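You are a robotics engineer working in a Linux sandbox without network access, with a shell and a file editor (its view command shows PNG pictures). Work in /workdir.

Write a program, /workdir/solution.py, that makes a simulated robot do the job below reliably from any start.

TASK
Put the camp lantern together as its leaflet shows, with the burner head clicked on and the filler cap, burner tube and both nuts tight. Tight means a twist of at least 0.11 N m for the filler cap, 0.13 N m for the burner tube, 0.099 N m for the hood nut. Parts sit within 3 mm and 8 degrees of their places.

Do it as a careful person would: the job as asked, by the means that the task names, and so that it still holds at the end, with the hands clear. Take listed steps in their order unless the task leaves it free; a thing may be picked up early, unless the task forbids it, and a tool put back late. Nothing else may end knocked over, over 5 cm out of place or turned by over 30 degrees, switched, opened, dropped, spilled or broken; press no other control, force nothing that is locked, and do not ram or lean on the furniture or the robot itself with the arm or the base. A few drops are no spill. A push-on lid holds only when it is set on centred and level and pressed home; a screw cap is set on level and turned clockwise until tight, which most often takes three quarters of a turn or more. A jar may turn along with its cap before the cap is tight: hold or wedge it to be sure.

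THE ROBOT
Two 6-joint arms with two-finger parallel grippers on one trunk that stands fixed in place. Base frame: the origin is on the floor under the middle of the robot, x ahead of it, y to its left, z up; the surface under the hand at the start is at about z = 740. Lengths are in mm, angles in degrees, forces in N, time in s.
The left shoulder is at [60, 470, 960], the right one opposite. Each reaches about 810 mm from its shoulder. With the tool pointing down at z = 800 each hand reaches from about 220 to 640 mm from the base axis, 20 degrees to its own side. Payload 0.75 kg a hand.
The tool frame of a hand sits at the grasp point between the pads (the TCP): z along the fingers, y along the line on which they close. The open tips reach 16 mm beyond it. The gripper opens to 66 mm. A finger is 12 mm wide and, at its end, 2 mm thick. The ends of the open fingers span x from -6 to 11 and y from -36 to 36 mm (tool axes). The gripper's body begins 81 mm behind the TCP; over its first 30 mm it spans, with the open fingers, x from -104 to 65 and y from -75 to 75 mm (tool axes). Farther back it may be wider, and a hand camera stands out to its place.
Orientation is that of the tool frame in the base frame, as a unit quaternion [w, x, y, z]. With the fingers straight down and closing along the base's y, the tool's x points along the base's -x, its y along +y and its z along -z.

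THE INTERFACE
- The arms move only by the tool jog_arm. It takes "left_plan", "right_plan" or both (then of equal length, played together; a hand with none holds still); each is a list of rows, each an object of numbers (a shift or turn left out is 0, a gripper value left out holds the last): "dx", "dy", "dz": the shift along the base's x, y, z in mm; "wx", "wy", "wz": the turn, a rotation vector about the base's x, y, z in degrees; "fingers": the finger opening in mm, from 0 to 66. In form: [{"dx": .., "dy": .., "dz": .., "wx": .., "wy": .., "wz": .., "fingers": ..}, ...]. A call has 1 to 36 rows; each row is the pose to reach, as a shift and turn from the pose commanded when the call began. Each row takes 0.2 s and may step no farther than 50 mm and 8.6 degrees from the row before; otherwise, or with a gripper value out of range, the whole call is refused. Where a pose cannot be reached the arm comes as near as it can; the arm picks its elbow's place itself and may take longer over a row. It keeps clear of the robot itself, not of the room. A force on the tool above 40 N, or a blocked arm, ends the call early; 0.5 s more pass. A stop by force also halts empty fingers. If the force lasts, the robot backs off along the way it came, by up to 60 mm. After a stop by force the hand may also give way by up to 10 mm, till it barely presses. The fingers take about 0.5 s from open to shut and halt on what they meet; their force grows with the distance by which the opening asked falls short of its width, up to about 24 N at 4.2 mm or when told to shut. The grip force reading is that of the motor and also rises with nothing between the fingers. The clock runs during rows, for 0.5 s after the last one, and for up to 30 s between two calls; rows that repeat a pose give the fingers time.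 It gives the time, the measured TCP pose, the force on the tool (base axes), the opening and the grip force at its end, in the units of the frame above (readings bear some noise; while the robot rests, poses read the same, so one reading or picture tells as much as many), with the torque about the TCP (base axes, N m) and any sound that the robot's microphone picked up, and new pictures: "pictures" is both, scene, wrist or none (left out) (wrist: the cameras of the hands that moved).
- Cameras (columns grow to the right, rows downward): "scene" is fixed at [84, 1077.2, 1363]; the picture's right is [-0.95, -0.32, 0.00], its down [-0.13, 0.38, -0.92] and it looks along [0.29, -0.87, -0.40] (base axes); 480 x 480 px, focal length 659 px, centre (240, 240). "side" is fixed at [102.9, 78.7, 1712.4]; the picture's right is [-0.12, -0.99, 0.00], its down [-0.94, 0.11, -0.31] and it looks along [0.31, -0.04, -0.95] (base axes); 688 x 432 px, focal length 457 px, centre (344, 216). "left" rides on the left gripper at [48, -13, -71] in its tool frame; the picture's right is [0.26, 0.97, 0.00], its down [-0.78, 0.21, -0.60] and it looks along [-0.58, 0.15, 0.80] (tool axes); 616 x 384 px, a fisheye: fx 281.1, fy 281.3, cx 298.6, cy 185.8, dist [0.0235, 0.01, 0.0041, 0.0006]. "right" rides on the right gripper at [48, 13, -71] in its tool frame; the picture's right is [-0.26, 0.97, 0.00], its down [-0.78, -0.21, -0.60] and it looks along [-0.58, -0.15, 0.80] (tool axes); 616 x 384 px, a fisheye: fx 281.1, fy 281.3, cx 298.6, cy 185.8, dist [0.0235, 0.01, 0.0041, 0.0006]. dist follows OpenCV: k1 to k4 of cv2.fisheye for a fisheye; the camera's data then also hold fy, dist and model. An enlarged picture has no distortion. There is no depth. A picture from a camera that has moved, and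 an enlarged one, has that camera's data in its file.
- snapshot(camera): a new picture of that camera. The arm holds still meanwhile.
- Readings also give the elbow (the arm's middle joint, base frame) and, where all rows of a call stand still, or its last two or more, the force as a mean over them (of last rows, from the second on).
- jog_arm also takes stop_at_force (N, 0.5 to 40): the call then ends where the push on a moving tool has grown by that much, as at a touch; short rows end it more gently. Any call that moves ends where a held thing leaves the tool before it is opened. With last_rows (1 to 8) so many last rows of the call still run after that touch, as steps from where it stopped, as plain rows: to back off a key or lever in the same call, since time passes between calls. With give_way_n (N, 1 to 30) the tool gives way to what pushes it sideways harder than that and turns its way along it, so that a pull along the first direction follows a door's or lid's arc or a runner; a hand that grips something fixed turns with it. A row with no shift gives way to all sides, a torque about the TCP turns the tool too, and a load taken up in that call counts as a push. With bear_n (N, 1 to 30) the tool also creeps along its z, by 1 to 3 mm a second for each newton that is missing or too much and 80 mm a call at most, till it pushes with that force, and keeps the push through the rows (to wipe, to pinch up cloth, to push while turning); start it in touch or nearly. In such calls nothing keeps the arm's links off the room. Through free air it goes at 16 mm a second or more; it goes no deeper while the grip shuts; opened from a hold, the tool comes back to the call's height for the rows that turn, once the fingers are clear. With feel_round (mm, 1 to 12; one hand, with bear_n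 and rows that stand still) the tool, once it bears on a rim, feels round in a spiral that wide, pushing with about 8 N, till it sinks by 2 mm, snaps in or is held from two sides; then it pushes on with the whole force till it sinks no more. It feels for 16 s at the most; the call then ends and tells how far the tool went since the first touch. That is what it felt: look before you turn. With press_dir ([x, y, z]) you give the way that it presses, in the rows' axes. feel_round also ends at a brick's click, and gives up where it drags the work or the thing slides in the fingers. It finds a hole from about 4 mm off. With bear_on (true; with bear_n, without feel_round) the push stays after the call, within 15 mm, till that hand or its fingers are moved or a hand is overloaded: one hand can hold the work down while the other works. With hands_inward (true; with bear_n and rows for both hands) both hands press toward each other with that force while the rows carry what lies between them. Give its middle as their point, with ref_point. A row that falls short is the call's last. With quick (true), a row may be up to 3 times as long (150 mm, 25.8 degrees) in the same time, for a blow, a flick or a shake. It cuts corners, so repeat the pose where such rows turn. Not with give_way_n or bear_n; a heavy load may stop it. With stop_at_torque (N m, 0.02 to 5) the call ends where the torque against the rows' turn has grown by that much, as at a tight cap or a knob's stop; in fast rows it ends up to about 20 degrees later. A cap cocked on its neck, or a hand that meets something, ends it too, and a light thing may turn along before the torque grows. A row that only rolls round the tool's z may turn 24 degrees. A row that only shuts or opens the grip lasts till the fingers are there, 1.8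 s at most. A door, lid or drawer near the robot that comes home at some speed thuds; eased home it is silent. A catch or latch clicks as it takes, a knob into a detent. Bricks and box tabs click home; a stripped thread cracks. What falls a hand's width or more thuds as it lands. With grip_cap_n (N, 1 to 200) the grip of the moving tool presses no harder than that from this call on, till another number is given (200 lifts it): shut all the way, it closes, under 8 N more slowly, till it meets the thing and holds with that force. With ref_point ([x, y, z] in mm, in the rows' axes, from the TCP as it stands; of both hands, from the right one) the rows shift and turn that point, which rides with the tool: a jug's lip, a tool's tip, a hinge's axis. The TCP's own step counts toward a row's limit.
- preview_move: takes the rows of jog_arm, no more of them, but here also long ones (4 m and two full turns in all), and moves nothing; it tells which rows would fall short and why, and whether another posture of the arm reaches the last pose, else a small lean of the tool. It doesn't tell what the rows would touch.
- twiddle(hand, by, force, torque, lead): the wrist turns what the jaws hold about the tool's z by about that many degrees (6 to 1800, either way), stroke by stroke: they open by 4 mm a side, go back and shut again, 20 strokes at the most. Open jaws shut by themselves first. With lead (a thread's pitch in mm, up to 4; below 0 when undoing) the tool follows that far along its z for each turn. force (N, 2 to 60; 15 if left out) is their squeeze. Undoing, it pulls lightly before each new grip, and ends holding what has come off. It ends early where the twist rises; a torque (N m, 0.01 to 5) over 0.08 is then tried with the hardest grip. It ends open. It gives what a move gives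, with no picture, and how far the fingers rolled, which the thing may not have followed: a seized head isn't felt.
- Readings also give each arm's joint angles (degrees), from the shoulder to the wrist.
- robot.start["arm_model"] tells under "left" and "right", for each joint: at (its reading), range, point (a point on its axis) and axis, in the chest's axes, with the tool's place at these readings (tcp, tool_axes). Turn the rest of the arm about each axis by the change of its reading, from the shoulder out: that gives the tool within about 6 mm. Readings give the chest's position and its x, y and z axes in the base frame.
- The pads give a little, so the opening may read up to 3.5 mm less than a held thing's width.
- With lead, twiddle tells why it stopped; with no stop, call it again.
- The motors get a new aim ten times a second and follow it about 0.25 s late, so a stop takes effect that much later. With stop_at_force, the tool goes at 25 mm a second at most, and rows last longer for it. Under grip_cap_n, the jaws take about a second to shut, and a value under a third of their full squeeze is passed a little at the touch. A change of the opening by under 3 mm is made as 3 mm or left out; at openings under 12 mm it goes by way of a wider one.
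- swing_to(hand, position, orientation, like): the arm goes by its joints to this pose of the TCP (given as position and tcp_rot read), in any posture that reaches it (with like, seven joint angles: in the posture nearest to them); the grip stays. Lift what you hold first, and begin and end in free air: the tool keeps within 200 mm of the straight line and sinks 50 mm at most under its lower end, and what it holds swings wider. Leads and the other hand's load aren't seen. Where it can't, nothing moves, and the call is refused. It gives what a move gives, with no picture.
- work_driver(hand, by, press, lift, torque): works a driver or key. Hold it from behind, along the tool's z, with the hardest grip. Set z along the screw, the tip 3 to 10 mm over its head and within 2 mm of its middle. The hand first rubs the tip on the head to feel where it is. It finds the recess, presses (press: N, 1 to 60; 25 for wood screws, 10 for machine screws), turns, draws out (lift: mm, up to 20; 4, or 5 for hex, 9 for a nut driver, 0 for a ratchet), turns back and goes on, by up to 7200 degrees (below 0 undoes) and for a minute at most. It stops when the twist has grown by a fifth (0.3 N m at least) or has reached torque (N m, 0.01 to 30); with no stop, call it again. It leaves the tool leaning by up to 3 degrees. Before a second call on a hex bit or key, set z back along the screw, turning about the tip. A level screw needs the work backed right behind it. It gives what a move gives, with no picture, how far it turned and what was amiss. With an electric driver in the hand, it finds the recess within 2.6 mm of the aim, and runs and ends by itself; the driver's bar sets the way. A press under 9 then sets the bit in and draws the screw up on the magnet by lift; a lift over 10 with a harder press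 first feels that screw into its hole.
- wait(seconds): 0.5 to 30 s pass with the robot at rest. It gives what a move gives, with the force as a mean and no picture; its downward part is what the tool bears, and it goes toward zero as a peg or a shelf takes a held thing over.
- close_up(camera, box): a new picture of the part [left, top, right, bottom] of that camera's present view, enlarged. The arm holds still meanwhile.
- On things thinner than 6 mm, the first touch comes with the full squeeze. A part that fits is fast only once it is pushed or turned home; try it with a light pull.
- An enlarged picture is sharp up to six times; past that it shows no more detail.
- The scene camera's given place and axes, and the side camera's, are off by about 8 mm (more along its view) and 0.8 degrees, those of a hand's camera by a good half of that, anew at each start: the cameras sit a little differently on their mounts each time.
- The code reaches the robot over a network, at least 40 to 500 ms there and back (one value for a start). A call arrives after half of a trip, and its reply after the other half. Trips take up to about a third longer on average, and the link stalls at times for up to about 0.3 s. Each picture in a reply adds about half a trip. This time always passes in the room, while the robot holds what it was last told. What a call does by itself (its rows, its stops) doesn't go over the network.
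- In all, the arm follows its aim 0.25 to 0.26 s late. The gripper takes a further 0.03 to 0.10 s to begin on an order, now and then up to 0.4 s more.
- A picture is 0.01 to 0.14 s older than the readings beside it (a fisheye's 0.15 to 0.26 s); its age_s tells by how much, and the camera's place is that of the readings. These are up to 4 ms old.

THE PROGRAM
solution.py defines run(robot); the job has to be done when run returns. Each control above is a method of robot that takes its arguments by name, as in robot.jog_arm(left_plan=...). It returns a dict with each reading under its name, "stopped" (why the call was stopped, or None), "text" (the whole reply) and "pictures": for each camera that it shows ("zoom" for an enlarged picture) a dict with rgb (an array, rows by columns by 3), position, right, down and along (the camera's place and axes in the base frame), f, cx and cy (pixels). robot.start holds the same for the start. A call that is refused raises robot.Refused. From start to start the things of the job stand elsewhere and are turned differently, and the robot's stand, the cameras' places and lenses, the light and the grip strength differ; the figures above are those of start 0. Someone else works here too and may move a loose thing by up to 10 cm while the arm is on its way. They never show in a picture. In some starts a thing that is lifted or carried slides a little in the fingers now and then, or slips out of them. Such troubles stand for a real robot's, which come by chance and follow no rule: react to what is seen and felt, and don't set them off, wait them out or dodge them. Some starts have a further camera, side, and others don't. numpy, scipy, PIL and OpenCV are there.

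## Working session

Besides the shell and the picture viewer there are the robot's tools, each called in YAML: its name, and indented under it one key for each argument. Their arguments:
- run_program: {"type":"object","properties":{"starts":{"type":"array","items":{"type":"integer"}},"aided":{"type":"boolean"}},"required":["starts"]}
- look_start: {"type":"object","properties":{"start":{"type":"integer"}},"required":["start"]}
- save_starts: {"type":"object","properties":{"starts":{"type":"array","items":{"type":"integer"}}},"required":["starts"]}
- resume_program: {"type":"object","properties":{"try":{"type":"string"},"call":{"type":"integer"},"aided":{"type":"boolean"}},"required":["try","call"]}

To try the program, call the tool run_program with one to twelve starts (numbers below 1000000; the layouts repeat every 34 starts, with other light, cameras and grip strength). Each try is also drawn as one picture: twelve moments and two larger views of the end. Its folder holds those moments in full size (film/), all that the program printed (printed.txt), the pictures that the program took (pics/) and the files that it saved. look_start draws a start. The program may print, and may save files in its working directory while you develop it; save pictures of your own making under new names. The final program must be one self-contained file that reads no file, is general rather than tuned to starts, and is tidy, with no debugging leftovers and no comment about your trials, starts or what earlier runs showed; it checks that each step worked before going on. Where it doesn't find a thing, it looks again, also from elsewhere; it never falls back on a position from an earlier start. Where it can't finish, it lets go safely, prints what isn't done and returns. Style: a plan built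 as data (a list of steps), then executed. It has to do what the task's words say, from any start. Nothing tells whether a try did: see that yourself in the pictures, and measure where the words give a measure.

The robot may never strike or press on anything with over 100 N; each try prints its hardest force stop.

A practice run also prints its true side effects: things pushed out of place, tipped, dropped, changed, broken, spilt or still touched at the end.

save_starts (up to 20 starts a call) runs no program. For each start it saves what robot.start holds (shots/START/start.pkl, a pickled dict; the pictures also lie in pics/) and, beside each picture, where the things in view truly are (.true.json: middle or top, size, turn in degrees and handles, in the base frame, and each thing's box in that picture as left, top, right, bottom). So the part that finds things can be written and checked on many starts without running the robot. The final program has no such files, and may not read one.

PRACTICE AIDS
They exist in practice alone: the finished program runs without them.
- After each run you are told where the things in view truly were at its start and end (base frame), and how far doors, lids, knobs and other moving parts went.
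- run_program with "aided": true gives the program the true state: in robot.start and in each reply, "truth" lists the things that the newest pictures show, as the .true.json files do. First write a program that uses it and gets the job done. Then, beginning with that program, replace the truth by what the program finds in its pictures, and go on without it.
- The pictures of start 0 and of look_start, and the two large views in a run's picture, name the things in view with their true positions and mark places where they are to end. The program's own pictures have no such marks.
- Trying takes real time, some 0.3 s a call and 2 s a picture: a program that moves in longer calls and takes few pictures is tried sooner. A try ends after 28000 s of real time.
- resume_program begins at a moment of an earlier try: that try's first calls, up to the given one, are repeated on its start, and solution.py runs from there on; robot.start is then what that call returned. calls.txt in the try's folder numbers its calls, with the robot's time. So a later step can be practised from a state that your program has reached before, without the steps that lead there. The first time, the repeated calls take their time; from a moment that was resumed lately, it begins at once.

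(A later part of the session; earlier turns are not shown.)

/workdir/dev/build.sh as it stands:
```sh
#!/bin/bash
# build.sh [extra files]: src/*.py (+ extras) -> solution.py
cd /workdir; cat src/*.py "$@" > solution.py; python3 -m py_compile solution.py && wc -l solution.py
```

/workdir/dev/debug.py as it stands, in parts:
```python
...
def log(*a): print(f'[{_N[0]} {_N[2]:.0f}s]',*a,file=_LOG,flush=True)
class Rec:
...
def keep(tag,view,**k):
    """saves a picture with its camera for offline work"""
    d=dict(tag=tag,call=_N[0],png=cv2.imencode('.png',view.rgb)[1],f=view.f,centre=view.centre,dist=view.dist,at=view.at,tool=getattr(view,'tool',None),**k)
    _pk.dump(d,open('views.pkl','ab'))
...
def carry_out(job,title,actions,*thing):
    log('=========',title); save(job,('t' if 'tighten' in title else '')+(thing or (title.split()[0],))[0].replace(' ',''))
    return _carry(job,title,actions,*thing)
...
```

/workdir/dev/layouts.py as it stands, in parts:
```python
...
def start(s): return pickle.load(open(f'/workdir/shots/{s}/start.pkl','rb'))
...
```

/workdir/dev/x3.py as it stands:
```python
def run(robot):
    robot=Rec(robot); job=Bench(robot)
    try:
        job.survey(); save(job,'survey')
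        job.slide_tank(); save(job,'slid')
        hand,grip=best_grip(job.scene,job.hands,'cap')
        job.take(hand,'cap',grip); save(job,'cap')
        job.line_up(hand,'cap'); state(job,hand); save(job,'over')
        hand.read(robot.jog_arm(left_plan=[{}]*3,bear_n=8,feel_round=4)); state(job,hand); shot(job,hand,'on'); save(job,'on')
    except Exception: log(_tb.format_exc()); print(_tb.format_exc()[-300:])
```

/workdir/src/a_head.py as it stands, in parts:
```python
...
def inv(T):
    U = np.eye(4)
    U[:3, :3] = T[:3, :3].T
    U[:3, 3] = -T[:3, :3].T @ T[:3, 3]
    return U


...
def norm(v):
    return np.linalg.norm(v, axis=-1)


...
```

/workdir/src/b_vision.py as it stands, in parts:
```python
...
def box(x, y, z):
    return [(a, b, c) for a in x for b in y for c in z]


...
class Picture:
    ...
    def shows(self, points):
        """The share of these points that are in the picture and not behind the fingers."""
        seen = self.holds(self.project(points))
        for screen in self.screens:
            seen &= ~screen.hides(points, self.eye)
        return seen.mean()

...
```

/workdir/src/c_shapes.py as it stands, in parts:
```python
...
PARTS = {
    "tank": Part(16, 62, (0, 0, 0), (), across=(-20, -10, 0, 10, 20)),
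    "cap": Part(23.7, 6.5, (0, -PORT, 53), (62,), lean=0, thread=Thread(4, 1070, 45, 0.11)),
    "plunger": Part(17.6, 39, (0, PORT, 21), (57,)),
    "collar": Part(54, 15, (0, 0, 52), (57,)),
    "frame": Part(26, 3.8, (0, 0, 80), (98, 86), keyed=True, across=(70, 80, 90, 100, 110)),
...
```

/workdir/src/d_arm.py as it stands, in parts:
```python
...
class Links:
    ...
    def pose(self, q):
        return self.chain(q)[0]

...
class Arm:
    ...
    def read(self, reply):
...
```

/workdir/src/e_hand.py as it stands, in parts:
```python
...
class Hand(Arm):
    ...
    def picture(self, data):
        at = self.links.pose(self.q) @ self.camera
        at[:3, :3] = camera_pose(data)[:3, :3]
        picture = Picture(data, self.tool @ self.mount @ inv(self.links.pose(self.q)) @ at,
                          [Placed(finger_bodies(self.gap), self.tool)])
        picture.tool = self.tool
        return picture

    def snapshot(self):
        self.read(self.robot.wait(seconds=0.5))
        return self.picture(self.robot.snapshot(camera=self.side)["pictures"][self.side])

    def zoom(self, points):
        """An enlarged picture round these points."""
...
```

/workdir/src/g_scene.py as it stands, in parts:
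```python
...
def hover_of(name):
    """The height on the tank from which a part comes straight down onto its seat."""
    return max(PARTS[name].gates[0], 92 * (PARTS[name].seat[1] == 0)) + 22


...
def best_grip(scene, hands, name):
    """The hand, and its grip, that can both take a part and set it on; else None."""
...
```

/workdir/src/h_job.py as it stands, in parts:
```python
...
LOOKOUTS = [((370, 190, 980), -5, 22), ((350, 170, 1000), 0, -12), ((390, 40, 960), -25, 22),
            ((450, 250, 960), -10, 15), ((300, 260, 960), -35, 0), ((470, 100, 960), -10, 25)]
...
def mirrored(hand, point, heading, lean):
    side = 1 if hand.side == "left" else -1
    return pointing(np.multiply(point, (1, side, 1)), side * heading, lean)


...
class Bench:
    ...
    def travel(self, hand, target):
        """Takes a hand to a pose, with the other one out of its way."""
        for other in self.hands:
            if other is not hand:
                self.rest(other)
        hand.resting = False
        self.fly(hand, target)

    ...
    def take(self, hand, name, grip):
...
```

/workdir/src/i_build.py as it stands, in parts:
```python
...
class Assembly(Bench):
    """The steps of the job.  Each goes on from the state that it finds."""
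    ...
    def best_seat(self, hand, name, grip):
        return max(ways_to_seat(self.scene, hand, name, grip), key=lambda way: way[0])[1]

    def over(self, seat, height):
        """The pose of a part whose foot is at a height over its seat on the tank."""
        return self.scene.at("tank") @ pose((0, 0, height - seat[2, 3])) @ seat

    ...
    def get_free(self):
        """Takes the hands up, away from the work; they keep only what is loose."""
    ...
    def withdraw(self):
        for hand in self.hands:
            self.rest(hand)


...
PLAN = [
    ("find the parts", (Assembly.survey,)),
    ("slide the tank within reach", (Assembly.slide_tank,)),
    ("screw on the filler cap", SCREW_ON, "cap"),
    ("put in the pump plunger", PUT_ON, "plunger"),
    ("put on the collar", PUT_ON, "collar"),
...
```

```bash
cd /workdir; f(){ sed -n "/^\[$2 /,/^\[$3 /p" runs/038_start$1/out.txt | grep -v offsets | sed 's/  */ /g; s/\[ /[/g; s/ \]/]/g' | cut -c1-150; }; echo 112; awk '/===== click/{f=1} /===== put on the mantle/{f=0} f' runs/038_start112/out.txt | grep -v -e offsets -e ' to ' | sed 's/  */ /g; s/\[ /[/g; s/ \]/]/g' | cut -c1-150 | head -24; echo 114;  awk '/===== put on the globe/{f=1} /===== put on the hood/{f=0} f' runs/038_start114/out.txt | grep -v -e offsets | sed 's/  */ /g; s/\[ /[/g; s/ \]/]/g' | cut -c1-150 | tail -22; echo 120;  awk '/===== put on the globe/{f=1} /===== put on the hood/{f=0} f' runs/038_start120/out.txt | grep -v -e offsets -e ' to ' | sed 's/  */ /g; s/\[ /[/g; s/ \]/]/g' | cut -c1-150 | tail -32
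```

```text
112
[765 1067s] ========= click on the burner head
[765 1067s] CHECKPOINT head
[765 1067s] take head left lean 0 at [543.16 210.77]
[766 1070s] grip 32 -> 32.4 0.1
[769 1075s] look block share 0.81 n 301 at [480.29 239.47 741.17] 32.2 step [0.1 -0.16 1.17 -0.22 -0.19 0.08]
[771 1077s] look head share 0.75 n 318 at [542.6 210.95 767.39] 32.2 step [-0.11 -0.18 0.39 0.07 -0.05 -0.]
[774 1080s] look block share 0.76 n 343 at [479.98 239.87 739.74] 32.3 step [0.33 -0.1 -0.26 -0.01 0.04 0.07]
[776 1082s] look head share 0.77 n 320 at [542.71 211.13 767.29] 32.3 step [-0.17 0.22 0.29 -0. -0.04 -0.]
[784 1092s] alight [0.3 -0.1 2.8] [-0.3 0.1 -0.]
[785 1093s] grip 0 -> 24.7 32.8
[785 1093s] left None gap 24.7 at [542.31 211.65 785.2]
[788 1096s] grip 34.7 -> 34.7 0.0
[789 1098s] take head left lean 0 at [542.73 211.14]
[790 1100s] grip 32 -> 31.7 0.1
[793 1104s] look block share 0.81 n 308 at [479.58 239.71 739.93] 32.3 step [-0.28 -0.2 -0.07 -0.04 0.03 0.]
[795 1105s] look head share 0.75 n 318 at [542.4 211.28 767.16] 32.3 step [-0.12 0.31 0.16 0.02 -0.02 -0.]
[798 1109s] look block share 0.75 n 350 at [479.6 240.08 739.76] 32.2 step [-0.05 0.33 -0.24 0.01 0.02 -0.03]
[800 1111s] look head share 0.79 n 318 at [542.38 211.62 767.13] 32.2 step [0.2 -0.02 0.13 0. -0.02 -0.]
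[805 1117s] alight [-0.3 -0.8 0.4] [-0.2 0.1 0.3]
[806 1119s] grip 0 -> 14.7 32.6
[809 1122s] look held head share 0.83 n 176 at [542.3 212.08 790.51] 32.2 step 
[809 1122s] held head [-0.1 -0.02 15.6] [-0.07 0.03 -57.3]
[812 1129s] look tank share 0.76 n 895 at [302.22 48.32 738.72] -27.1 step [-0.04 0.65 -1.28 0.33 -0.06 -0.01]
[814 1132s] look held head share 0.85 n 179 at [301.84 47.38 879.67] -57.1 step 
114
[906 1381s] to 87.7 -> 88.2 [-0.6 0.4] tilt [-0.1 0.3] Fz 2.5
[907 1382s] to 86.4 -> 86.8 [-0.7 0.8] tilt [0. 0.2] Fz 2.3
[908 1384s] to 85.1 -> 86.3 [-0.6 0.6] tilt [0. 0.2] Fz 0.8
[909 1385s] to 83.8 -> 85.1 [-0.4 -0.8] tilt [0. 0.5] Fz -1.7
[910 1386s] to 83.8 -> 83.6 [0.2 -0.7] tilt [0.1 0.6] Fz -2.8
[911 1387s] to 82.5 -> 83.1 [0.3 -0.8] tilt [0.2 0.7] Fz 0.7
[912 1388s] to 81.2 -> 82.7 [0.7 0.1] tilt [0.1 0.5] Fz 1.7
[913 1389s] to 79.9 -> 82.8 [0.8 1.3] tilt [-0. 0.3] Fz 7.7
[914 1390s] to 78.6 -> 82.8 [0.6 1.1] tilt [0.1 0.3] Fz 2.1
[915 1391s] to 77.3 -> 82.8 [0.6 1.1] tilt [0.1 0.3] Fz 9.6
[917 1393s] look held globe share 0.46 n 567 at [311.93 50.5 822.88] 30.2 step 
[917 1393s] held globe [2.45 -0.18 16.78] [-10.1 0.2 -56.4]
[918 1395s] grip 66 -> 66.0 0.0
[921 1398s] look tank share 0.74 n 1099 at [311.79 49.46 740.1] -19.8 step [0.48 -0.12 0.1 0.02 0.01 0.01]
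[923 1402s] look seat globe share 0.37 n 530 at [312.08 50.26 822.47] 30.5 step 
[923 1402s] SEAT globe [0.21 1.14 -0.53] tilt [-0.01 0.11] yaw 50.2 share 0.37
[923 1402s] TROUBLE Trouble('the globe does not sit in its place') | check < carry_out
[923 1402s] right None gap 66.0 at [310.33 48.04 930.89]
[926 1405s] grip 66 -> 66.0 0.0
[929 1408s] look tank share 0.77 n 580 at [309. 42.82 743.52] -19.9 step [-1.99 -6.15 3.51 -0.46 0.92 -0.09]
[931 1412s] look seat globe share 0.53 n 181 at [313. 46.29 822.49] 30.2 step 
[931 1412s] SEAT globe [0.22 0.4 -0.51] tilt [0.49 -0.38] yaw 50.2 share 0.53
120
[954 1627s] look globe share 0.69 n 613 at [627.42 -248.8 740.24] 0.1 step [0.43 -0.46 0.24 -0.01 -0.04 0.08]
[957 1633s] alight [-0.4 -0.3 1.1] [0.1 0.1 0.1]
[958 1635s] grip 0 -> 56.8 15.1
[961 1638s] look held globe share 0.64 n 594 at [628.35 -250.46 761.15] 0.2 step 
[961 1638s] held globe [2.46 0.05 15.59] [-10.11 0.06 -56.4]
[964 1648s] look tank share 0.73 n 1156 at [282.1 40.13 741.66] -20.5 step [-0.54 2.76 1.66 0.5 -0.02 3.63]
[966 1655s] look held globe share 0.59 n 623 at [281.43 36.92 934.18] 45.2 step 
[966 1655s] held globe [2.26 0.09 15.61] [-10.18 0. -56.39]
[969 1660s] look tank share 0.69 n 1278 at [281.66 37.11 740.03] -20.4 step [-0.01 -0.25 0.03 0.01 0.02 -0.]
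[977 1671s] look held globe share 0.64 n 613 at [281.17 37.22 901.14] 49.2 step 
[977 1671s] held globe [2.28 0. 15.58] [-10.18 0.06 -56.39]
[980 1677s] look tank share 0.71 n 1070 at [281.1 37.77 740.41] -20.5 step [-0.6 0.62 0.41 0.06 0. -0.06]
[1019 1728s] look held globe share 0.25 n 611 at [282.87 39.55 827.48] 49.3 step 
[1019 1728s] TROUBLE Trouble('cannot see the globe in the fingers') | see_load < set_on < carry_out
[1019 1728s] right globe gap 56.5 at [281.12 37.19 891.54]
[1025 1738s] look tank share 0.70 n 1153 at [281.58 37.77 739.73] -20.2 step [0.42 0.04 -0.27 -0.04 -0.01 0.29]
[1027 1742s] look held globe share 0.36 n 605 at [285.2 41.3 929.13] 49.1 step 
[1027 1742s] TROUBLE Trouble('cannot see the globe in the fingers') | see_load < set_on < carry_out
[1027 1742s] right globe gap 56.6 at [282.97 36.55 994.]
[1033 1752s] look tank share 0.71 n 1133 at [281.92 38.27 740.] -20.2 step [0.34 0.21 0. 0.01 0.01 0.01]
[1035 1756s] look held globe share 0.61 n 611 at [283. 42.94 931.52] 49.5 step 
[1035 1756s] held globe [2.33 -0.09 14.09] [-5.31 -0.26 -57.05]
[1038 1760s] look tank share 0.66 n 1421 at [280.59 38.5 740.01] -20.4 step [-1.24 0.2 0.01 0.06 0.12 -0.13]
[1045 1771s] look held globe share 0.66 n 595 at [280.07 36.48 901.17] 48.6 step 
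[1045 1771s] held globe [2.44 0.05 14.29] [-5.35 -0.36 -57.05]
[1048 1777s] look tank share 0.71 n 1115 at [280.83 38.86 740.43] -21.0 step [0.19 0.33 0.43 0.06 -0.01 0.05]
[1066 1801s] look held globe share 0.45 n 592 at [280.39 39.18 822.62] 48.4 step 
[1066 1801s] held globe [2.49 0.4 16.04] [-5.32 -1.32 -57.04]
[1067 1804s] grip 66 -> 66.0 0.0
[1070 1808s] look tank share 0.72 n 1219 at [280.61 38.8 739.95] -21.0 step [-0.21 -0.06 -0.05 -0.01 0.04 -0.01]
[1072 1811s] look seat globe share 0.51 n 491 at [280.87 39.24 822.06] 48.6 step 
[1072 1811s] SEAT globe [-0.31 0.08 -0.94] tilt [0.51 -0.12] yaw 69.6 share 0.51
```

```bash
cd /workdir; cat src/f_search.py src/g_scene.py
```

```text
# ------------------------------------------------------ searching the table

# Tints against the table's (log brightness, red to green, blue to green), and their range.
GREEN = (-0.7, -0.67, 0.02), (0.4, 0.15, 0.15)
GREY = (-0.15, -0.15, 0.3), (0.4, 0.09, 0.1)
BLACK = (-0.7, -0.2, 0.42), (0.5, 0.1, 0.14)
BRASS = (-0.3, 0.1, -0.85), (0.9, 0.2, 0.35)
WHITE = (0.35, -0.17, 0.33), (0.3, 0.09, 0.1)
SHADE = (-0.9, -0.03, 0.06), (0.3, 0.1, 0.15)
HAZE = (0.08, -0.14, 0.22), (0.25, 0.08, 0.08)

# The height and radius of each thing's patch as seen from above, and its tint.
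LOOKS = {"tank": (45, 54, GREEN), "hood": (3, 47, GREEN), "frame": (4, 42, GREY),
         "collar": (24, 25, SHADE), "mantle": (15, 12, WHITE), "globe": (34, 30, HAZE),
         "cap": (11, 12, BRASS), "tube": (12, 9, BRASS), "head": (7, 12, BLACK),
         "plunger": (44, 9, BLACK), "nut": (16, 8, GREY)}


class Chart:
    """A wide picture laid out on a level plane."""

    CELL = 2.5
    XY = np.stack(np.meshgrid(np.arange(170, 820, CELL), np.arange(-460, 480, CELL)), -1)

    def __init__(self, view, height):
        points = np.dstack([self.XY, np.full(self.XY.shape[:2], height)])
        pixels = view.project(points)
        self.seen = view.holds(pixels) & (norm((pixels - view.centre) / view.f) < 1.08)
        for screen in view.screens:
            self.seen[self.seen] = ~screen.hides(points[self.seen], view.eye)
        logs = view.colours(pixels, np.log(view.rgb.astype(np.float32) + 6))
        r, g, b = np.moveaxis(logs, -1, 0)
        self.tints = np.dstack([(r + g + b) / 3, r - g, b - g])
        self.wood = self.seen & (r - b > 0.3) & (r - g > 0.05) & (g > 3.8)
        self.tints -= np.median(self.tints[self.wood], 0) if self.wood.any() else 0

    def mean(self, values, inner, outer):
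        n = int(outer / self.CELL) + 1
        far = np.hypot(*np.mgrid[-n:n + 1, -n:n + 1]) * self.CELL
        ring = ((far >= inner) & (far < outer)).astype(np.float32)
        return cv2.filter2D((values * self.seen).astype(np.float32), -1, ring / ring.sum(),
                            borderType=cv2.BORDER_CONSTANT)

    def patches(self, radius, colour):
        """How much each place looks like a round patch of this colour on wood."""
        like = np.exp(-0.5 * (((self.tints - colour[0]) / colour[1]) ** 2).sum(-1))
        ring = radius + 6, 1.3 * radius + 14
        bare = self.mean(self.wood * (1 - like), *ring) / (self.mean(1, *ring) + 0.1)
        return self.mean(like, 0, radius) * bare


def candidates(view, name, taken=(), count=3):
    """The likeliest poses of a thing in a wide picture, away from the taken circles."""
    def patches(kind, foot):
        height, radius, colour = LOOKS[kind]
        return Chart(view, TABLE + foot + height).patches(radius, colour)

    if name == "block":
        parts = [(patches(kind_of(part), at[2]), at) for part, at in ON_BLOCK.items()]
        yaws, radius = np.arange(-180, 180, 5), 65
        scores = [np.mean([np.roll(score, np.rint(-spin("z", yaw) @ at / Chart.CELL)[:2].astype(int),
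                                   (1, 0)) for score, at in parts], 0) for yaw in yaws]
    else:
        yaws, radius, scores = [0], LOOKS[kind_of(name)][1], [patches(kind_of(name), 0)]
    score, best, found = np.max(scores, 0), np.argmax(scores, 0), []
    for centre, size in taken:
        score[norm(Chart.XY - centre[:2]) < size + radius - 14] = 0
    while len(found) < count and score.max() > 0.1:
        k = np.unravel_index(score.argmax(), score.shape)
        found.append(upright((*Chart.XY[k], TABLE), yaws[best[k]]))
        score[norm(Chart.XY - Chart.XY[k]) < radius + 10] = 0
    return found


# ------------------------------------------------------- room for the hands

SWINGS = {"tank": 180, "block": 10, "frame": 90, "hood": 90}     # of the things that aren't round
LEANS = np.array([0, 10, 20, 30, 35, 40, 45, 50, 55])


@lru_cache(None)
def skin_of(name):
    points = Placed(shape_of(name)).skin()
    return points[np.unique(np.round(points / 3), axis=0, return_index=True)[1]]


@lru_cache(None)
def bulk(side, gap):
    """The hand as convex solids: two finger tips, two fingers, and its body."""
    middle = box((11.5, -9), (1, 10), (0,))
    tips = box((8.3, -2.1), (0, 2), (16.3,)) + middle
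    rest = middle + box((21, -24), (6, 25), (-40,)) + box((29, -29), (6, 28), (-55, -81))
    y = -13 if side == "left" else 13
    body = [box((-32, 32), (-75, 75), (-81, -111)), box((-104, -32), (-32, 32), (-85, -140)),
            box((40, 66), (y - 14, y + 14), (-66, -111)), box((-45, 45), (-45, 45), (-111, -230))]
    return [Hull(c, plain=True) for c in both_fingers(tips, gap) + both_fingers(rest, gap) + body]


def gap_to(hull, points):
    return (points @ hull.planes[:, :3].T + hull.planes[:, 3]).max(1).min(initial=99)


class Scene:
    """Where the things stand, and which of them are on the tank."""

    def __init__(self):
        self.loose, self.built, self.back = {}, {}, np.inf
        self.pegged = {name: pose(at) for name, at in ON_BLOCK.items()}

    def on(self, base, name):
        return np.eye(4) if name == base else {**self.built, **self.pegged}[name]

    def at(self, name):
        base = "tank" if name in self.built else "block" if name in self.pegged else name
        return self.loose[base] @ self.on(base, name)

    def seat(self, name):
        """The place on the tank where a part belongs."""
        part = PARTS[name]
        return (flat(self.built["frame"], 0) if part.framed else np.eye(4)) @ pose(part.seat)

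    def put(self, name, at):
        if name in self.built:
            self.built[name] = inv(self.loose["tank"]) @ at
        elif name in self.pegged:
            self.pegged[name] = inv(self.loose["block"]) @ at
        else:
            self.loose[name] = at

    def remove(self, name):
        for places in self.loose, self.built, self.pegged:
            places.pop(name, None)

    def names(self, *without):
        pegged = self.pegged if "block" in self.loose else ()
        return [name for name in [*self.loose, *self.built, *pegged] if name not in without]

    def placed(self, name):
        return Placed(shape_of(name), self.at(name))

    def points(self, *without):
        return np.vstack([apply(self.at(name), skin_of(name)) for name in self.names(*without)])

    def clearance(self, side, tool, gap, points, load=None):
        """How far the hand and its load keep from the points, the table and the back."""
        near = apply(inv(tool), points[norm(points - apply(tool, (0, 0, -70))) < 190])
        hulls, least = bulk(side, round(gap)) + ([load] if load else []), 40.0
        for k, hull in enumerate(hulls):
            x, _, z = apply(tool, hull.corners).T
            gap = min(gap_to(hull, near), z.min() - TABLE, (self.back + 0.5 * (z - TABLE) - x).min())
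            least = min(least, gap + (9 if k < 2 else 0))
        return least


def grip_pose(name, heading, lean):
    """The tool's pose in a part's own frame."""
    tool = pointing((0, 0, 0), heading, lean)
    tool[:3, 3] = -apply(tool, (3.1 * lean / 50, 0, 16.2 - 3 * lean / 50))
    tool[2, 3] += PARTS[name].tips - apply(tool, (8.1, 0, 16.2))[2]
    return tool


def opening(name, by=16):
    return min(PARTS[name].width + by, 66)


def hover_of(name):
    """The height on the tank from which a part comes straight down onto its seat."""
    return max(PARTS[name].gates[0], 92 * (PARTS[name].seat[1] == 0)) + 22


def headings(name, step):
    across = PARTS[name].across
    return np.arange(0, 360, step) if across is None else np.r_[across, np.add(across, 180)]


def merit(scene, hand, tools, gap, points, own=None):
    """How well a hand fits at all of these poses; below 0 it does not."""
    angles = [hand.angles(tool) for tool in tools]
    room = min(hand.links.room(q) for q in angles)
    if room < 0:
        return room - 50
    clear = min(scene.clearance(hand.side, tool, gap, points) for tool in tools)
    if own is not None:
        clear = min(clear, *(gap_to(hull, own) + 4 for hull in bulk(hand.side, round(gap))[2:]))
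    if clear < 3:
        return clear - 3
    return 10 + min(clear, 16) + 0.6 * min(room, 16) - abs(angles[0][3]) / 20 - abs(angles[0][5]) / 90


def ways_to_take(scene, hand, name):
    """(merit, heading, lean) of every grip that the hand can take on a part."""
    at, points = scene.at(name), scene.points(name)
    for lean in LEANS[LEANS <= PARTS[name].lean]:
        for heading in headings(name, 10 if lean < 35 else 5):
            grip = grip_pose(name, heading, lean)
            tools = [at @ grip @ pose((0, 0, -back)) for back in (0, 20, 40)]
            tools.append(pose((0, 0, 35 if name in scene.pegged else 5)) @ at @ grip)
            value = merit(scene, hand, tools, opening(name), points, apply(inv(grip), skin_of(name)))
            if value > 0:
                yield value - 0.12 * lean, heading, lean


def ways_to_seat(scene, hand, name, grip):
    """(merit, pose on the tank) for the ways in which a part in this grip can be set on."""
    part, tank, points = PARTS[name], scene.at("tank"), scene.points(name)
    rises = np.linspace(0, hover_of(name) - part.seat[2], 3)
    yaws = (0, 180) if part.keyed else range(0, 360, 10)
    for yaw in np.array([-90, 90]) - heading_of(grip) if part.thread else yaws:
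        seat = scene.seat(name) @ pose(turn=(0, 0, yaw))
        tools = [pose((0, 0, z)) @ tank @ seat @ grip for z in rises]
        value = merit(scene, hand, tools, opening(name, 8), points)
        if part.thread:
            value -= 2 * max(abs(hand.angles(tools[0])[5]) + part.thread.stroke - 160, 0)
        yield value, seat


def best_grip(scene, hands, name):
    """The hand, and its grip, that can both take a part and set it on; else None."""
    best, part = (0, None), PARTS[name]
    for hand in hands:
        known = {}
        for value, heading, lean in ways_to_take(scene, hand, name):
            key, grip = (lean, heading * part.keyed), grip_pose(name, heading, lean)
            if key not in known:
                known[key] = max(v for v, _ in ways_to_seat(scene, hand, name, grip))
            if known[key] > 0 and value + known[key] > best[0]:
                best = value + known[key], (hand, grip)
    return best[1]


# -------------------------------------------------------- a way for the tank

FRONT, LEFT = 225.0, 315.0      # nothing is put nearer to the robot, or farther left


class Floor:
    """A grid over the part of the table where the things lie."""

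    def __init__(self):
        self.xy = np.stack(np.meshgrid(np.arange(250, 700, 5.0), np.arange(-290, 320, 5.0)), -1)

    def distance(self, points, shift=(0, 0)):
        """From each cell to the nearest of these points."""
        return cKDTree(points[:, :2]).query(self.xy + shift)[0] if len(points) else self.xy[..., 0]

    def tank_room(self, points, yaws):
        knobs = [self.distance(points, spin("z", yaw)[:2, 0] * -63) - 14 for yaw in yaws]
        return np.min([self.distance(points) - 59, *knobs], 0)

    def ways(self, start, toll):
        """The cost of the cheapest way to each cell, and the cell before it on that way."""
        index = np.arange(toll.size).reshape(toll.shape)[2:-2, 2:-2].ravel()
        steps = [(a, b) for a in range(-2, 3) for b in range(-2, 3) if np.gcd(a, b) == 1]
        ends = np.concatenate([index + a * toll.shape[1] + b for a, b in steps])
        begins = np.tile(index, len(steps))
        length = np.repeat([5 * np.hypot(*step) for step in steps], len(index))
        graph = coo_matrix((length * (toll.flat[begins] + toll.flat[ends]) / 2, (begins, ends)),
                           (toll.size,) * 2)
        return csgraph.dijkstra(graph, indices=norm(self.xy - start).argmin(),
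                                return_predecessors=True)


def tank_way(scene, left, right):
    """The way along which to slide the tank, its yaw at the end, and the parts in that way."""
    floor, tank, plans = Floor(), scene.at("tank"), []
    movable = scene.names("tank", "block", *ON_BLOCK)
    for yaw in (-20.0, -55.0):
        yaws = np.linspace(yaw_of(tank), yaw, 3)
        points = scene.points("tank", *movable)
        fixed, last = floor.tank_room(points, yaws[:2]), floor.tank_room(points, yaws)
        rooms = {n: floor.tank_room(apply(scene.at(n), skin_of(n)), yaws) for n in movable}
        toll = 0.3 + np.maximum(18 - fixed, 0) ** 2 / 100 + 100 * (fixed < 0)
        toll += sum(np.clip(16 - room, 0, 10) / 12 for room in rooms.values())
        cost, before = floor.ways(tank[:2, 3], toll)
        port = spin("z", yaw)[:2, 1] * PORT
        far = np.max([norm(floor.xy + s * port - left.links.shoulder[:2]) for s in (-1, 1)], 0)
        other = norm(floor.xy - right.links.shoulder[:2])
        cost = (cost.reshape(toll.shape) + 2 * abs(yaw - yaw_of(tank))
                + 2 * np.maximum(far - 520, 0) + 40 * np.maximum(far - 555, 0)
                + 2 * np.clip(other - 570, 0, 150) + 20 * np.maximum(15 - last, 0)
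                + 1000 * ((floor.xy[..., 0] < FRONT + 60) | (floor.xy[..., 1] > LEFT - 60))
                + sum(4 * np.clip(35 - room, 0, 25) for room in rooms.values())
                + sum(4 * np.maximum(125 - norm(floor.xy - scene.at(n)[:2, 3]), 0)
                      for n in ("tube", "head", "nut 1", "nut 2")))
        cells = [cost.argmin()]
        while before[cells[-1]] >= 0:
            cells.append(before[cells[-1]])
        blocking = [n for n, room in rooms.items() if room.flat[cells[0]] < 15
                    or room.flat[cells].min() < min(7, room.flat[cells[-1]] - 3)]
        plans.append((cost.min(), floor.xy.reshape(-1, 2)[cells[::-1]], yaw, blocking))
    return min(plans, key=lambda plan: plan[0])[1:]


def free_spots(scene, hands, name, way=()):
    """Places near these hands where a part can be put aside, the best first."""
    floor, radius = Floor(), norm(skin_of(name)[:, :2]).max()
    room = floor.distance(scene.points(name)) - radius
    if len(way):
        room = np.minimum(room, floor.distance(np.array(way)) - radius - 72)
    worth = 3 * np.minimum(room, 60) - 0.1 * norm(floor.xy - scene.at(name)[:2, 3])
    for hand in hands:
        worth -= np.maximum(abs(norm(floor.xy - hand.links.shoulder[:2]) - 430) - 40, 0)
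    worth[(room < 15) | (floor.xy[..., 0] < FRONT + radius + 10)
          | (floor.xy[..., 1] > LEFT - radius)] = -np.inf
    for _ in range(8):
        k = np.unravel_index(worth.argmax(), worth.shape)
        if np.isfinite(worth[k]):
            yield np.array([*floor.xy[k], TABLE])
        worth[norm(floor.xy - floor.xy[k]) < 35] = -np.inf


def ways_to_move(scene, hand, name, spots):
    """(grip, new pose) for carrying a part to each of the spots that the hand can serve."""
    takes = sorted(ways_to_take(scene, hand, name), reverse=True)
    takes = list({(lean, heading * (name in SWINGS)): (value, heading, lean)
                  for value, heading, lean in takes[::-1]}.values())
    points = scene.points(name)
    for spot in spots:
        ways = []
        for value, heading, lean in sorted(takes, reverse=True)[:8]:
            grip = grip_pose(name, heading, lean)
            for at in (upright(spot, yaw) for yaw in range(0, 360, 20)):
                tools = [pose((0, 0, z)) @ at @ grip for z in (0, 35)]
                fits = merit(scene, hand, tools, opening(name), points)
                ways += [(value + fits, grip, at)] if fits > 14 else []
        if ways:
            yield max(ways, key=lambda way: way[0])[1:]
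```

```bash
cd /workdir; cat src/a_head.py; sed -n 1,150p src/b_vision.py; cat dev/lib.py; cat dev/p2.py
```

```text
"""Puts the camp lantern together as its leaflet shows.

Every part is found by fitting the edges of its shape to the hand cameras'
pictures.  The tank is first slid to where both hands reach it from above;
then each part is taken, measured in the fingers, lined up with its seat,
set down and checked.  Lengths are in mm; poses are 4 x 4 matrices.
"""
import copy
from dataclasses import dataclass
from functools import lru_cache

import cv2
import numpy as np
from scipy.sparse import coo_matrix, csgraph
from scipy.spatial import ConvexHull, cKDTree
from scipy.spatial.transform import Rotation


# ---------------------------------------------------------------- geometry

def pose(shift=(0, 0, 0), turn=(0, 0, 0)):
    """The pose with this shift and this rotation vector (degrees)."""
    T = np.eye(4)
    T[:3, :3] = Rotation.from_rotvec(np.array(turn, float), degrees=True).as_matrix()
    T[:3, 3] = shift
    return T


def inv(T):
    U = np.eye(4)
    U[:3, :3] = T[:3, :3].T
    U[:3, 3] = -T[:3, :3].T @ T[:3, 3]
    return U


def apply(T, points):
    return np.asarray(points, float) @ T[:3, :3].T + T[:3, 3]


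def turn_of(T):
    """The rotation vector of a pose, in degrees."""
    return Rotation.from_matrix(T[:3, :3]).as_rotvec(degrees=True)


def yaw_of(T):
    return np.degrees(np.arctan2(T[1, 0], T[0, 0]))


def tilt_of(T):
    return np.degrees(np.arccos(np.clip(T[2, 2], -1, 1)))


def upright(point, yaw=0.0):
    return pose(point, (0, 0, yaw))


def flat(T, height=740.0):
    """The upright pose at this height that is nearest to a pose."""
    return upright((*T[:2, 3], height), yaw_of(T))


def heading_of(tool):
    """Where a tool that points down has its back."""
    return np.degrees(np.arctan2(-tool[0, 1], tool[1, 1]))


def wrap(angle, period=360.0):
    return (angle + period / 2) % period - period / 2


def norm(v):
    return np.linalg.norm(v, axis=-1)


def unit(v):
    v = np.asarray(v, float)
    return v / np.maximum(norm(v), 1e-12)[..., None]


# ------------------------------------------------------------------ shapes

class Lathe:
    """A turned solid.  Its outline of (r, z) runs with the solid on the left;
    a third value of 0 marks a corner that shows no line of its own."""

    def __init__(self, outline, at=(0, 0), sides=True):
        self.rz = np.array([p[:2] for p in outline], float)
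        self.sharp = np.array([len(p) < 3 and p[0] > 0 for p in outline])
        self.at = np.array([*at, 0.0])
        self.sides = sides
        run = unit(np.diff(self.rz, axis=0))
        self.normal = np.c_[run[:, 1], -run[:, 0]]

    def edges(self, eye, step):
        """Points, tangents and outward normals of the lines seen from eye."""
        eye = eye - self.at
        far, toward = np.hypot(eye[0], eye[1]) + 1e-9, np.arctan2(eye[1], eye[0])
        (r, z), (nr, nz) = self.rz.T, self.normal.T
        closed = np.allclose(self.rz[0], self.rz[-1])
        found = []
        for j in range(len(r) - closed):
            if r[j] <= 0:
                continue
            beside = [k % len(nr) for k in (j - 1, j) if closed or 0 <= k < len(nr)]
            a = np.linspace(0, 2 * np.pi, max(12, int(2 * np.pi * r[j] / step)), False)
            facing = sum(nr[k] * (far * np.cos(a) - r[j]) + nz[k] * (eye[2] - z[j]) > 0
                         for k in beside)
            a = toward + a[facing >= 1 if self.sharp[j] else facing == len(beside) - 1]
            c, s, one = np.cos(a), np.sin(a), np.ones(len(a))
            n = unit(self.normal[beside].sum(0))
            if self.sharp[j] or len(beside) == 2:
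                found.append(np.c_[r[j] * c, r[j] * s, z[j] * one, -s, c, 0 * one,
                                   n[0] * c, n[0] * s, n[1] * one])
        for k in np.flatnonzero((nr > 0.05) & self.sides):
            cos = (r[k] - nz[k] * (eye[2] - z[k]) / nr[k]) / far
            count = int(round(norm(self.rz[k + 1] - self.rz[k]) / step))
            if abs(cos) >= 1 or count == 0:
                continue
            t = (np.arange(count)[:, None] + 0.5) / count
            rr, zz = (self.rz[k] + t * (self.rz[k + 1] - self.rz[k])).T
            for a in (toward + np.arccos(cos), toward - np.arccos(cos)):
                c, s = np.cos(a), np.sin(a)
                rest = [-nz[k] * c, -nz[k] * s, nr[k], nr[k] * c, nr[k] * s, nz[k]]
                found.append(np.c_[rr * c, rr * s, zz, np.tile(rest, (count, 1))])
        found = np.vstack(found + [np.zeros((0, 9))])
        found[:, :3] += self.at
        return found

    def skin(self):
        """Points all over the surface."""
        rings = [a + t * (b - a) for a, b in zip(self.rz, self.rz[1:])
                 for t in np.linspace(0, 1, int(norm(b - a) / 6) + 1, False)]
        return self.at + [(r * np.cos(a), r * np.sin(a), z) for r, z in [*rings, self.rz[-1]]
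                          for a in np.linspace(0, 2 * np.pi, int(r) + 3, False)]

    def hides(self, points, eye):
        """Whether the solid lies between each point and the eye."""
        p, d = points - self.at, eye - points
        (r, z), (nr, nz) = self.rz.T, self.normal.T
        level = nr * r[:-1] + nz * z[:-1]
        u, v = level - nz * p[:, 2:], -nz * d[:, 2:]
        a = nr ** 2 * (d[:, :2] ** 2).sum(1)[:, None] - v * v
        b = nr ** 2 * (p[:, :2] * d[:, :2]).sum(1)[:, None] - u * v
        c = nr ** 2 * (p[:, :2] ** 2).sum(1)[:, None] - u * u
        square = b * b - a * c
        a = np.where(abs(a) < 1e-9, 1e-9, a)
        hit = np.zeros(len(p), bool)
        for sign in (-1, 1):
            t = (-b + sign * np.sqrt(np.maximum(square, 0))) / a
            radius = np.hypot(p[:, :1] + t * d[:, :1], p[:, 1:2] + t * d[:, 1:2])
            dr, dz = radius - r[:-1], p[:, 2:] + t * d[:, 2:] - z[:-1]
            along = (nr * dz - nz * dr) / norm(np.diff(self.rz, axis=0))
            hit |= ((t > 0) & (t < 1) & (along >= 0) & (along <= 1)
                    & (abs(nr * dr + nz * dz) < 0.01)).any(1)
        return hit


class Lines:
    """Straight lines on a surface that faces the given way."""

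    def __init__(self, ends, normal=(0, 0, 1)):
        self.ends = np.array(ends, float).reshape(-1, 2, 3)
        self.normals = np.broadcast_to(np.array(normal, float), (len(self.ends), 3))

    def edges(self, eye, step):
        found = [np.zeros((0, 9))]
        for (a, b), n in zip(self.ends, self.normals):
            count = int(round(norm(b - a) / step))
            t = (np.arange(count)[:, None] + 0.5) / max(count, 1)
            found.append(np.c_[a + t * (b - a), np.tile([*unit(b - a), *n], (count, 1))])
        return np.vstack(found)

    def skin(self):
        return self.edges(None, 5.0)[:, :3]

    def hides(self, points, eye):
        return np.zeros(len(points), bool)


class Hull(Lines):
    """The convex solid round some corners; a plain one shows no lines."""

    def __init__(self, corners, plain=False):
        hull = ConvexHull(corners)
        self.planes, self.corners = hull.equations, hull.points[hull.vertices]
        ends, normals = [], []
        for i, others in enumerate([] if plain else hull.neighbors):
            for k, j in enumerate(others):
                if i < j and self.planes[i, :3] @ self.planes[j, :3] < 0.9:
                    ends.append(hull.points[np.delete(hull.simplices[i], k)])
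                    normals.append(unit(self.planes[i, :3] + self.planes[j, :3]))
        super().__init__(ends, np.reshape(normals, (-1, 3)))

    def hides(self, points, eye):
        height = points @ self.planes[:, :3].T + self.planes[:, 3]
        rate = (eye - points) @ self.planes[:, :3].T + 1e-12
        t = -height / rate
        return (np.where(rate < 0, t, 0).max(1).clip(0)
                < np.where(rate > 0, t, 1).min(1).clip(None, 1))


class Placed:
    """Some solids at a pose, as one solid; a clear one hides nothing."""

    def __init__(self, solids, at=np.eye(4), lines=True, clear=False):
        self.solids, self.at, self.lines, self.clear = solids, at, lines, clear

    def outlines(self, eye, step):
        """The edges of each simple solid in it."""
        eye, found = apply(inv(self.at), eye), []
        for solid in self.solids if self.lines else []:
            found += (solid.outlines(eye, step) if isinstance(solid, Placed)
                      else [solid.edges(eye, step)])
        return [np.c_[apply(self.at, e[:, :3]), e[:, 3:6] @ self.at[:3, :3].T,
                      e[:, 6:] @ self.at[:3, :3].T] for e in found]

    def skin(self):
        return apply(self.at, np.vstack([solid.skin() for solid in self.solids]))

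    def hides(self, points, eye):
        back = inv(self.at)
        points, eye = apply(back, points), apply(back, eye)
        hidden = np.zeros(len(points), bool)
        for solid in [] if self.clear else self.solids:
            hidden[~hidden] = solid.hides(points[~hidden], eye)
        return hidden

import sys,pickle,json,glob,os
sys.path.insert(0,'/workdir/dev')
for _f in sorted(glob.glob('/workdir/src/*.py')): exec(compile(open(_f).read(),_f,'exec'))
np.set_printoptions(suppress=True,linewidth=200,precision=2)
def load(run):
    d=glob.glob(f'/workdir/runs/{run:03d}_*')[0]
    L=pickle.load(open(d+'/log.pkl','rb'))
    for l in L:
        if 'png' in l: l['pic']['rgb']=cv2.imdecode(l['png'],1)
    return L
def draw(p,things,others=(),sp=5.0,z=1,cols=((255,0,255),(0,255,255),(255,255,0),(0,255,0)),crop=None,gain=1.0):
    im=cv2.resize((p.rgb*float(gain)).clip(0,255).astype('u1'),None,fx=z,fy=z,interpolation=cv2.INTER_CUBIC)
    for i,t in enumerate(things):
        x,_,_=p.visible_edges(t,[o for o in list(things)+list(others) if o is not t],sp)
        for u in (p.project(x)+.5)*z-.5: cv2.circle(im,(int(u[0]*8),int(u[1]*8)),5,cols[i%len(cols)],-1,cv2.LINE_AA,3)
    if crop is not None: im=im[int(crop[1]*z):int(crop[3]*z),int(crop[0]*z):int(crop[2]*z)]
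    return im
def show(ims,cols=3,rot=True,out='/workdir/dev/m.png',s=1.0,labels=None):
    h=max(i.shape[0] for i in ims);w=max(i.shape[1] for i in ims)
    M=np.zeros((h*((len(ims)+cols-1)//cols),w*cols,3),'u1')
    for k,i in enumerate(ims):
        i=np.ascontiguousarray(i[::-1,::-1] if rot else i)
        if labels: cv2.putText(i,str(labels[k]),(4,22),0,0.7,(255,255,0),2)
        M[k//cols*h:k//cols*h+i.shape[0],k%cols*w:k%cols*w+i.shape[1]]=i
    if s!=1: M=cv2.resize(M,None,fx=s,fy=s,interpolation=cv2.INTER_AREA)
    cv2.imwrite(out,M[...,::-1])
def rays(p,uv):
    uv=np.asarray(uv,float)
    return unit(np.concatenate([(uv-p.centre)/p.f,np.ones(uv.shape[:-1]+(1,))],-1))@p.at[:3,:3].T
def views(d):
    out=[]
    d='/workdir/runs/'+d.split('runs/')[-1] if isinstance(d,str) else glob.glob(f'/workdir/runs/{d:03d}_*')[0]
    f=open(d+'/views.pkl','rb')
    while True:
        try: v=pickle.load(f)
        except EOFError: break
        p=Picture(dict(rgb=cv2.imdecode(v['png'],1),f=v['f'][0],fy=v['f'][1],cx=v['centre'][0]+.5,cy=v['centre'][1]+.5,dist=v['dist']),v['at'])
        p.__dict__.update({k:x for k,x in v.items() if k not in('png','f','centre','dist','at')})
        if 'gap' in v: p.screens=[Placed(finger_bodies(v['gap']),v['tool'])]
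        out.append(p)
    return out
class _R:
    start={}
def job_of(run,tag):
    st=pickle.load(open(f'/workdir/runs/{run}/ck_{tag}.pkl','rb'))
    job=Assembly.__new__(Assembly);job.scene=Scene();job.scene.__dict__.update(st['scene']);job.hands=[]
    for d in st['hands']:
        h=Hand.__new__(Hand);h.__dict__.update(d);h.links=Links.__new__(Links);h.links.__dict__=d['links'];job.hands.append(h)
    job.left,job.right=job.hands;return job
from s1 import *
import time
class R: pass
class Dry(Assembly):
    def move(s,name,hand,grip,at): s.out+=f' MOVE {name}:{hand.side[0]}{180-tilt_of(grip):.0f}->{at[:2,3].astype(int)}'; s.scene.put(name,at)
def mk(s,noise,rng):
    r=R();r.start=start(s);j=Dry(r);sc=j.scene;j.out=''
    for n,a in true_poses(truth(s)):
        if n=='tank' or n in('block','collar','frame','mantle','globe','hood'): sc.loose[n]=pose((*rng.normal(0,noise,2),0))@a
    for h in j.hands: h.offsets=rng.normal(0,noise/6,6)*(.3,.3,.5,1,.5,1)
    sc.back=sc.points()[:,0].max()+15
    return j
if __name__=='__main__':
  noise=float(sys.argv[1]);rng=np.random.default_rng(int(sys.argv[2]))
  for s in [int(a) for a in sys.argv[3:]] or range(34):
    t=time.time();j=mk(s,noise,rng);sc,H=j.scene,j.hands
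    try:
        way,TURN,block=tank_way(sc,*H)
        j.out=f"{s} {way[-1].astype(int)} {TURN:.0f}"
        for n in block: j.put_aside(n,way)
        w=[max(ways_to_take(sc,h,'tank'),default=None) for h in H]
        if not any(w): j.out+=' TANK NONE'
        sc.loose['tank']=upright((*way[-1],740),TURN)
        for n in list(PARTS)[1:]:
            b=best_grip(sc,H,n)
            if b is None: j.bring_near(n); b=best_grip(sc,H,n)
            ln=180-tilt_of(b[1]);v=max(v for v,_ in ways_to_seat(sc,b[0],n,b[1]))
            if ln>32 or v<20: j.out+=f" {n}:{b[0].side[0]}{ln:.0f}"+(f'({v:.0f})' if v<20 else '')
            sc.remove(n); sc.built[n]=pose(PARTS[n].seat)
    except Trouble as e: j.out+=f' FAIL {e}'
    print(j.out,'%.0fs'%(time.time()-t),flush=True)
```

```bash
cd /workdir; cat > dev/t_drop.py <<'EOF'

# ---- dev: how do parts land?
import zlib as _zl
_SEED=_zl.crc32(b'x')
class Dropper:
    def __init__(s,r): s.r=r; s.start=r.start; s.Refused=r.Refused; s.frac=None
    def __getattr__(s,n): return getattr(s.r,n)
    def jog_arm(s,**k):
        if s.frac is not None:
            rows=k.get('left_plan') or k.get('right_plan')
            for row in rows[min(int(s.frac*len(rows)),len(rows)-1):]: row['fingers']=s.gap
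            s.frac=None
        return s.r.jog_arm(**k)
def run(robot):
    rng=np.random.default_rng(_zl.crc32(np.asarray(robot.start['pictures']['left']['rgb']).tobytes()))
    robot=Dropper(Rec(robot))
    try:
        job=Assembly(robot); sc=job.scene
        for step in PLAN[:2]: carry_out(job,*step)
        for name in ['cap','plunger','tube','head','nut 1','nut 2','frame','collar','mantle','hood','globe']:
            try:
                if PARTS[name].framed: sc.built['frame']=pose(PARTS['frame'].seat)
                ch=best_grip(sc,job.hands,name)
                if not ch: log('no grip',name); sc.built.pop('frame',None); continue
                hand,grip=ch; seat=job.best_seat(hand,name,grip); sc.built.pop('frame',None)
                job.take(hand,name,grip)
                robot.frac,robot.gap=rng.uniform(0.05,0.9),min(hand.gap+9,66)
                log('DROP',name,robot.frac)
                job.travel(hand,job.over(seat,hover_of(name))@inv(hand.held))
                hand.holds=None
            except Trouble as e:
                log('TROUBLE',name,repr(e)); sc.built.pop('frame',None); robot.frac=None
                for h in job.hands: h.holds=None
                job.get_free()
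        done=set()
        for k,lookout in enumerate(LOOKOUTS):
            for hand in job.hands:
                job.travel(hand,mirrored(hand,*lookout)); hand.grip(66)
                hand.read(robot.wait(seconds=0.5)); r=robot.snapshot(camera=hand.side); v=hand.picture(r['pictures'][hand.side])
                tr=r.get('truth',[]); keep('wide',v,gap=hand.gap,truth=tr,side=hand.side,loose=dict(sc.loose),q=hand.q,offsets=hand.offsets,doubt=hand.doubt)
                for t in tr:
                    c=np.array(t['centre'],float); key=(t['name'],tuple(np.round(c/9)))
                    if any(w in t['name'] for w in ('plate','block','n tank','leaflet')) or c[2]<700: continue
                    if norm(c-v.eye)>400 or v.shows(c[None]+np.array(box((-12,12),(-12,12),(0,))))<.9 or (key,1) in done: continue
                    done.add((key,int((key,0) in done)))
                    m=28+max(t.get('size',[30]))/2
                    z=hand.zoom(c+np.array(box((-m,m),(-m,m),(0,)))*.8); keep('zoom',z,gap=hand.gap,thing=t,side=hand.side,q=hand.q,offsets=hand.offsets,doubt=hand.doubt)
        job.withdraw()
    except Exception: log(_tb.format_exc()); print(_tb.format_exc()[-300:])
    finally: log('END')
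EOF
dev/build.sh dev/debug.py dev/t_drop.py; python3 -c "
import json,glob
print(open(glob.glob('/workdir/shots/0/pics/*left*true.json')[0]).read()[:900])"
```

```text
1968 solution.py
{"time_s": 0.0, "things": [{"name": "pump plunger", "centre": [328.0, 154.0, 770.0], "size": [18.0, 18.0, 50.0], "yaw": -85.0, "tilt": 0, "foot_top_z": [745.0, 795.0], "box": [288, 44, 303, 61]}, {"name": "slotted collar", "centre": [589.0, 296.0, 754.0], "size": [54.0, 54.0, 28.0], "yaw": -55.0, "tilt": 0, "foot_top_z": [740.0, 768.0], "box": [319, 198, 351, 231]}, {"name": "lantern frame", "centre": [396.0, -55.0, 782.0], "size": [84.0, 84.0, 85.0], "yaw": -89.0, "tilt": 0, "foot_top_z": [740.0, 825.0], "box": [85, 32, 175, 103]}, {"name": "hard mantle", "centre": [624.0, 165.0, 754.0], "size": [24.0, 24.0, 27.0], "yaw": -100.0, "tilt": 0, "foot_top_z": [740.0, 767.0], "box": [253, 206, 266, 223]}, {"name": "glass globe", "centre": [542.0, -259.0, 774.0], "size": [58.0, 58.0, 68.0], "yaw": -75.0, "tilt": 0, "foot_top_z": [740.0, 808.0], "box": [16, 116, 65, 158]}, {"name": "lantern hoo
```

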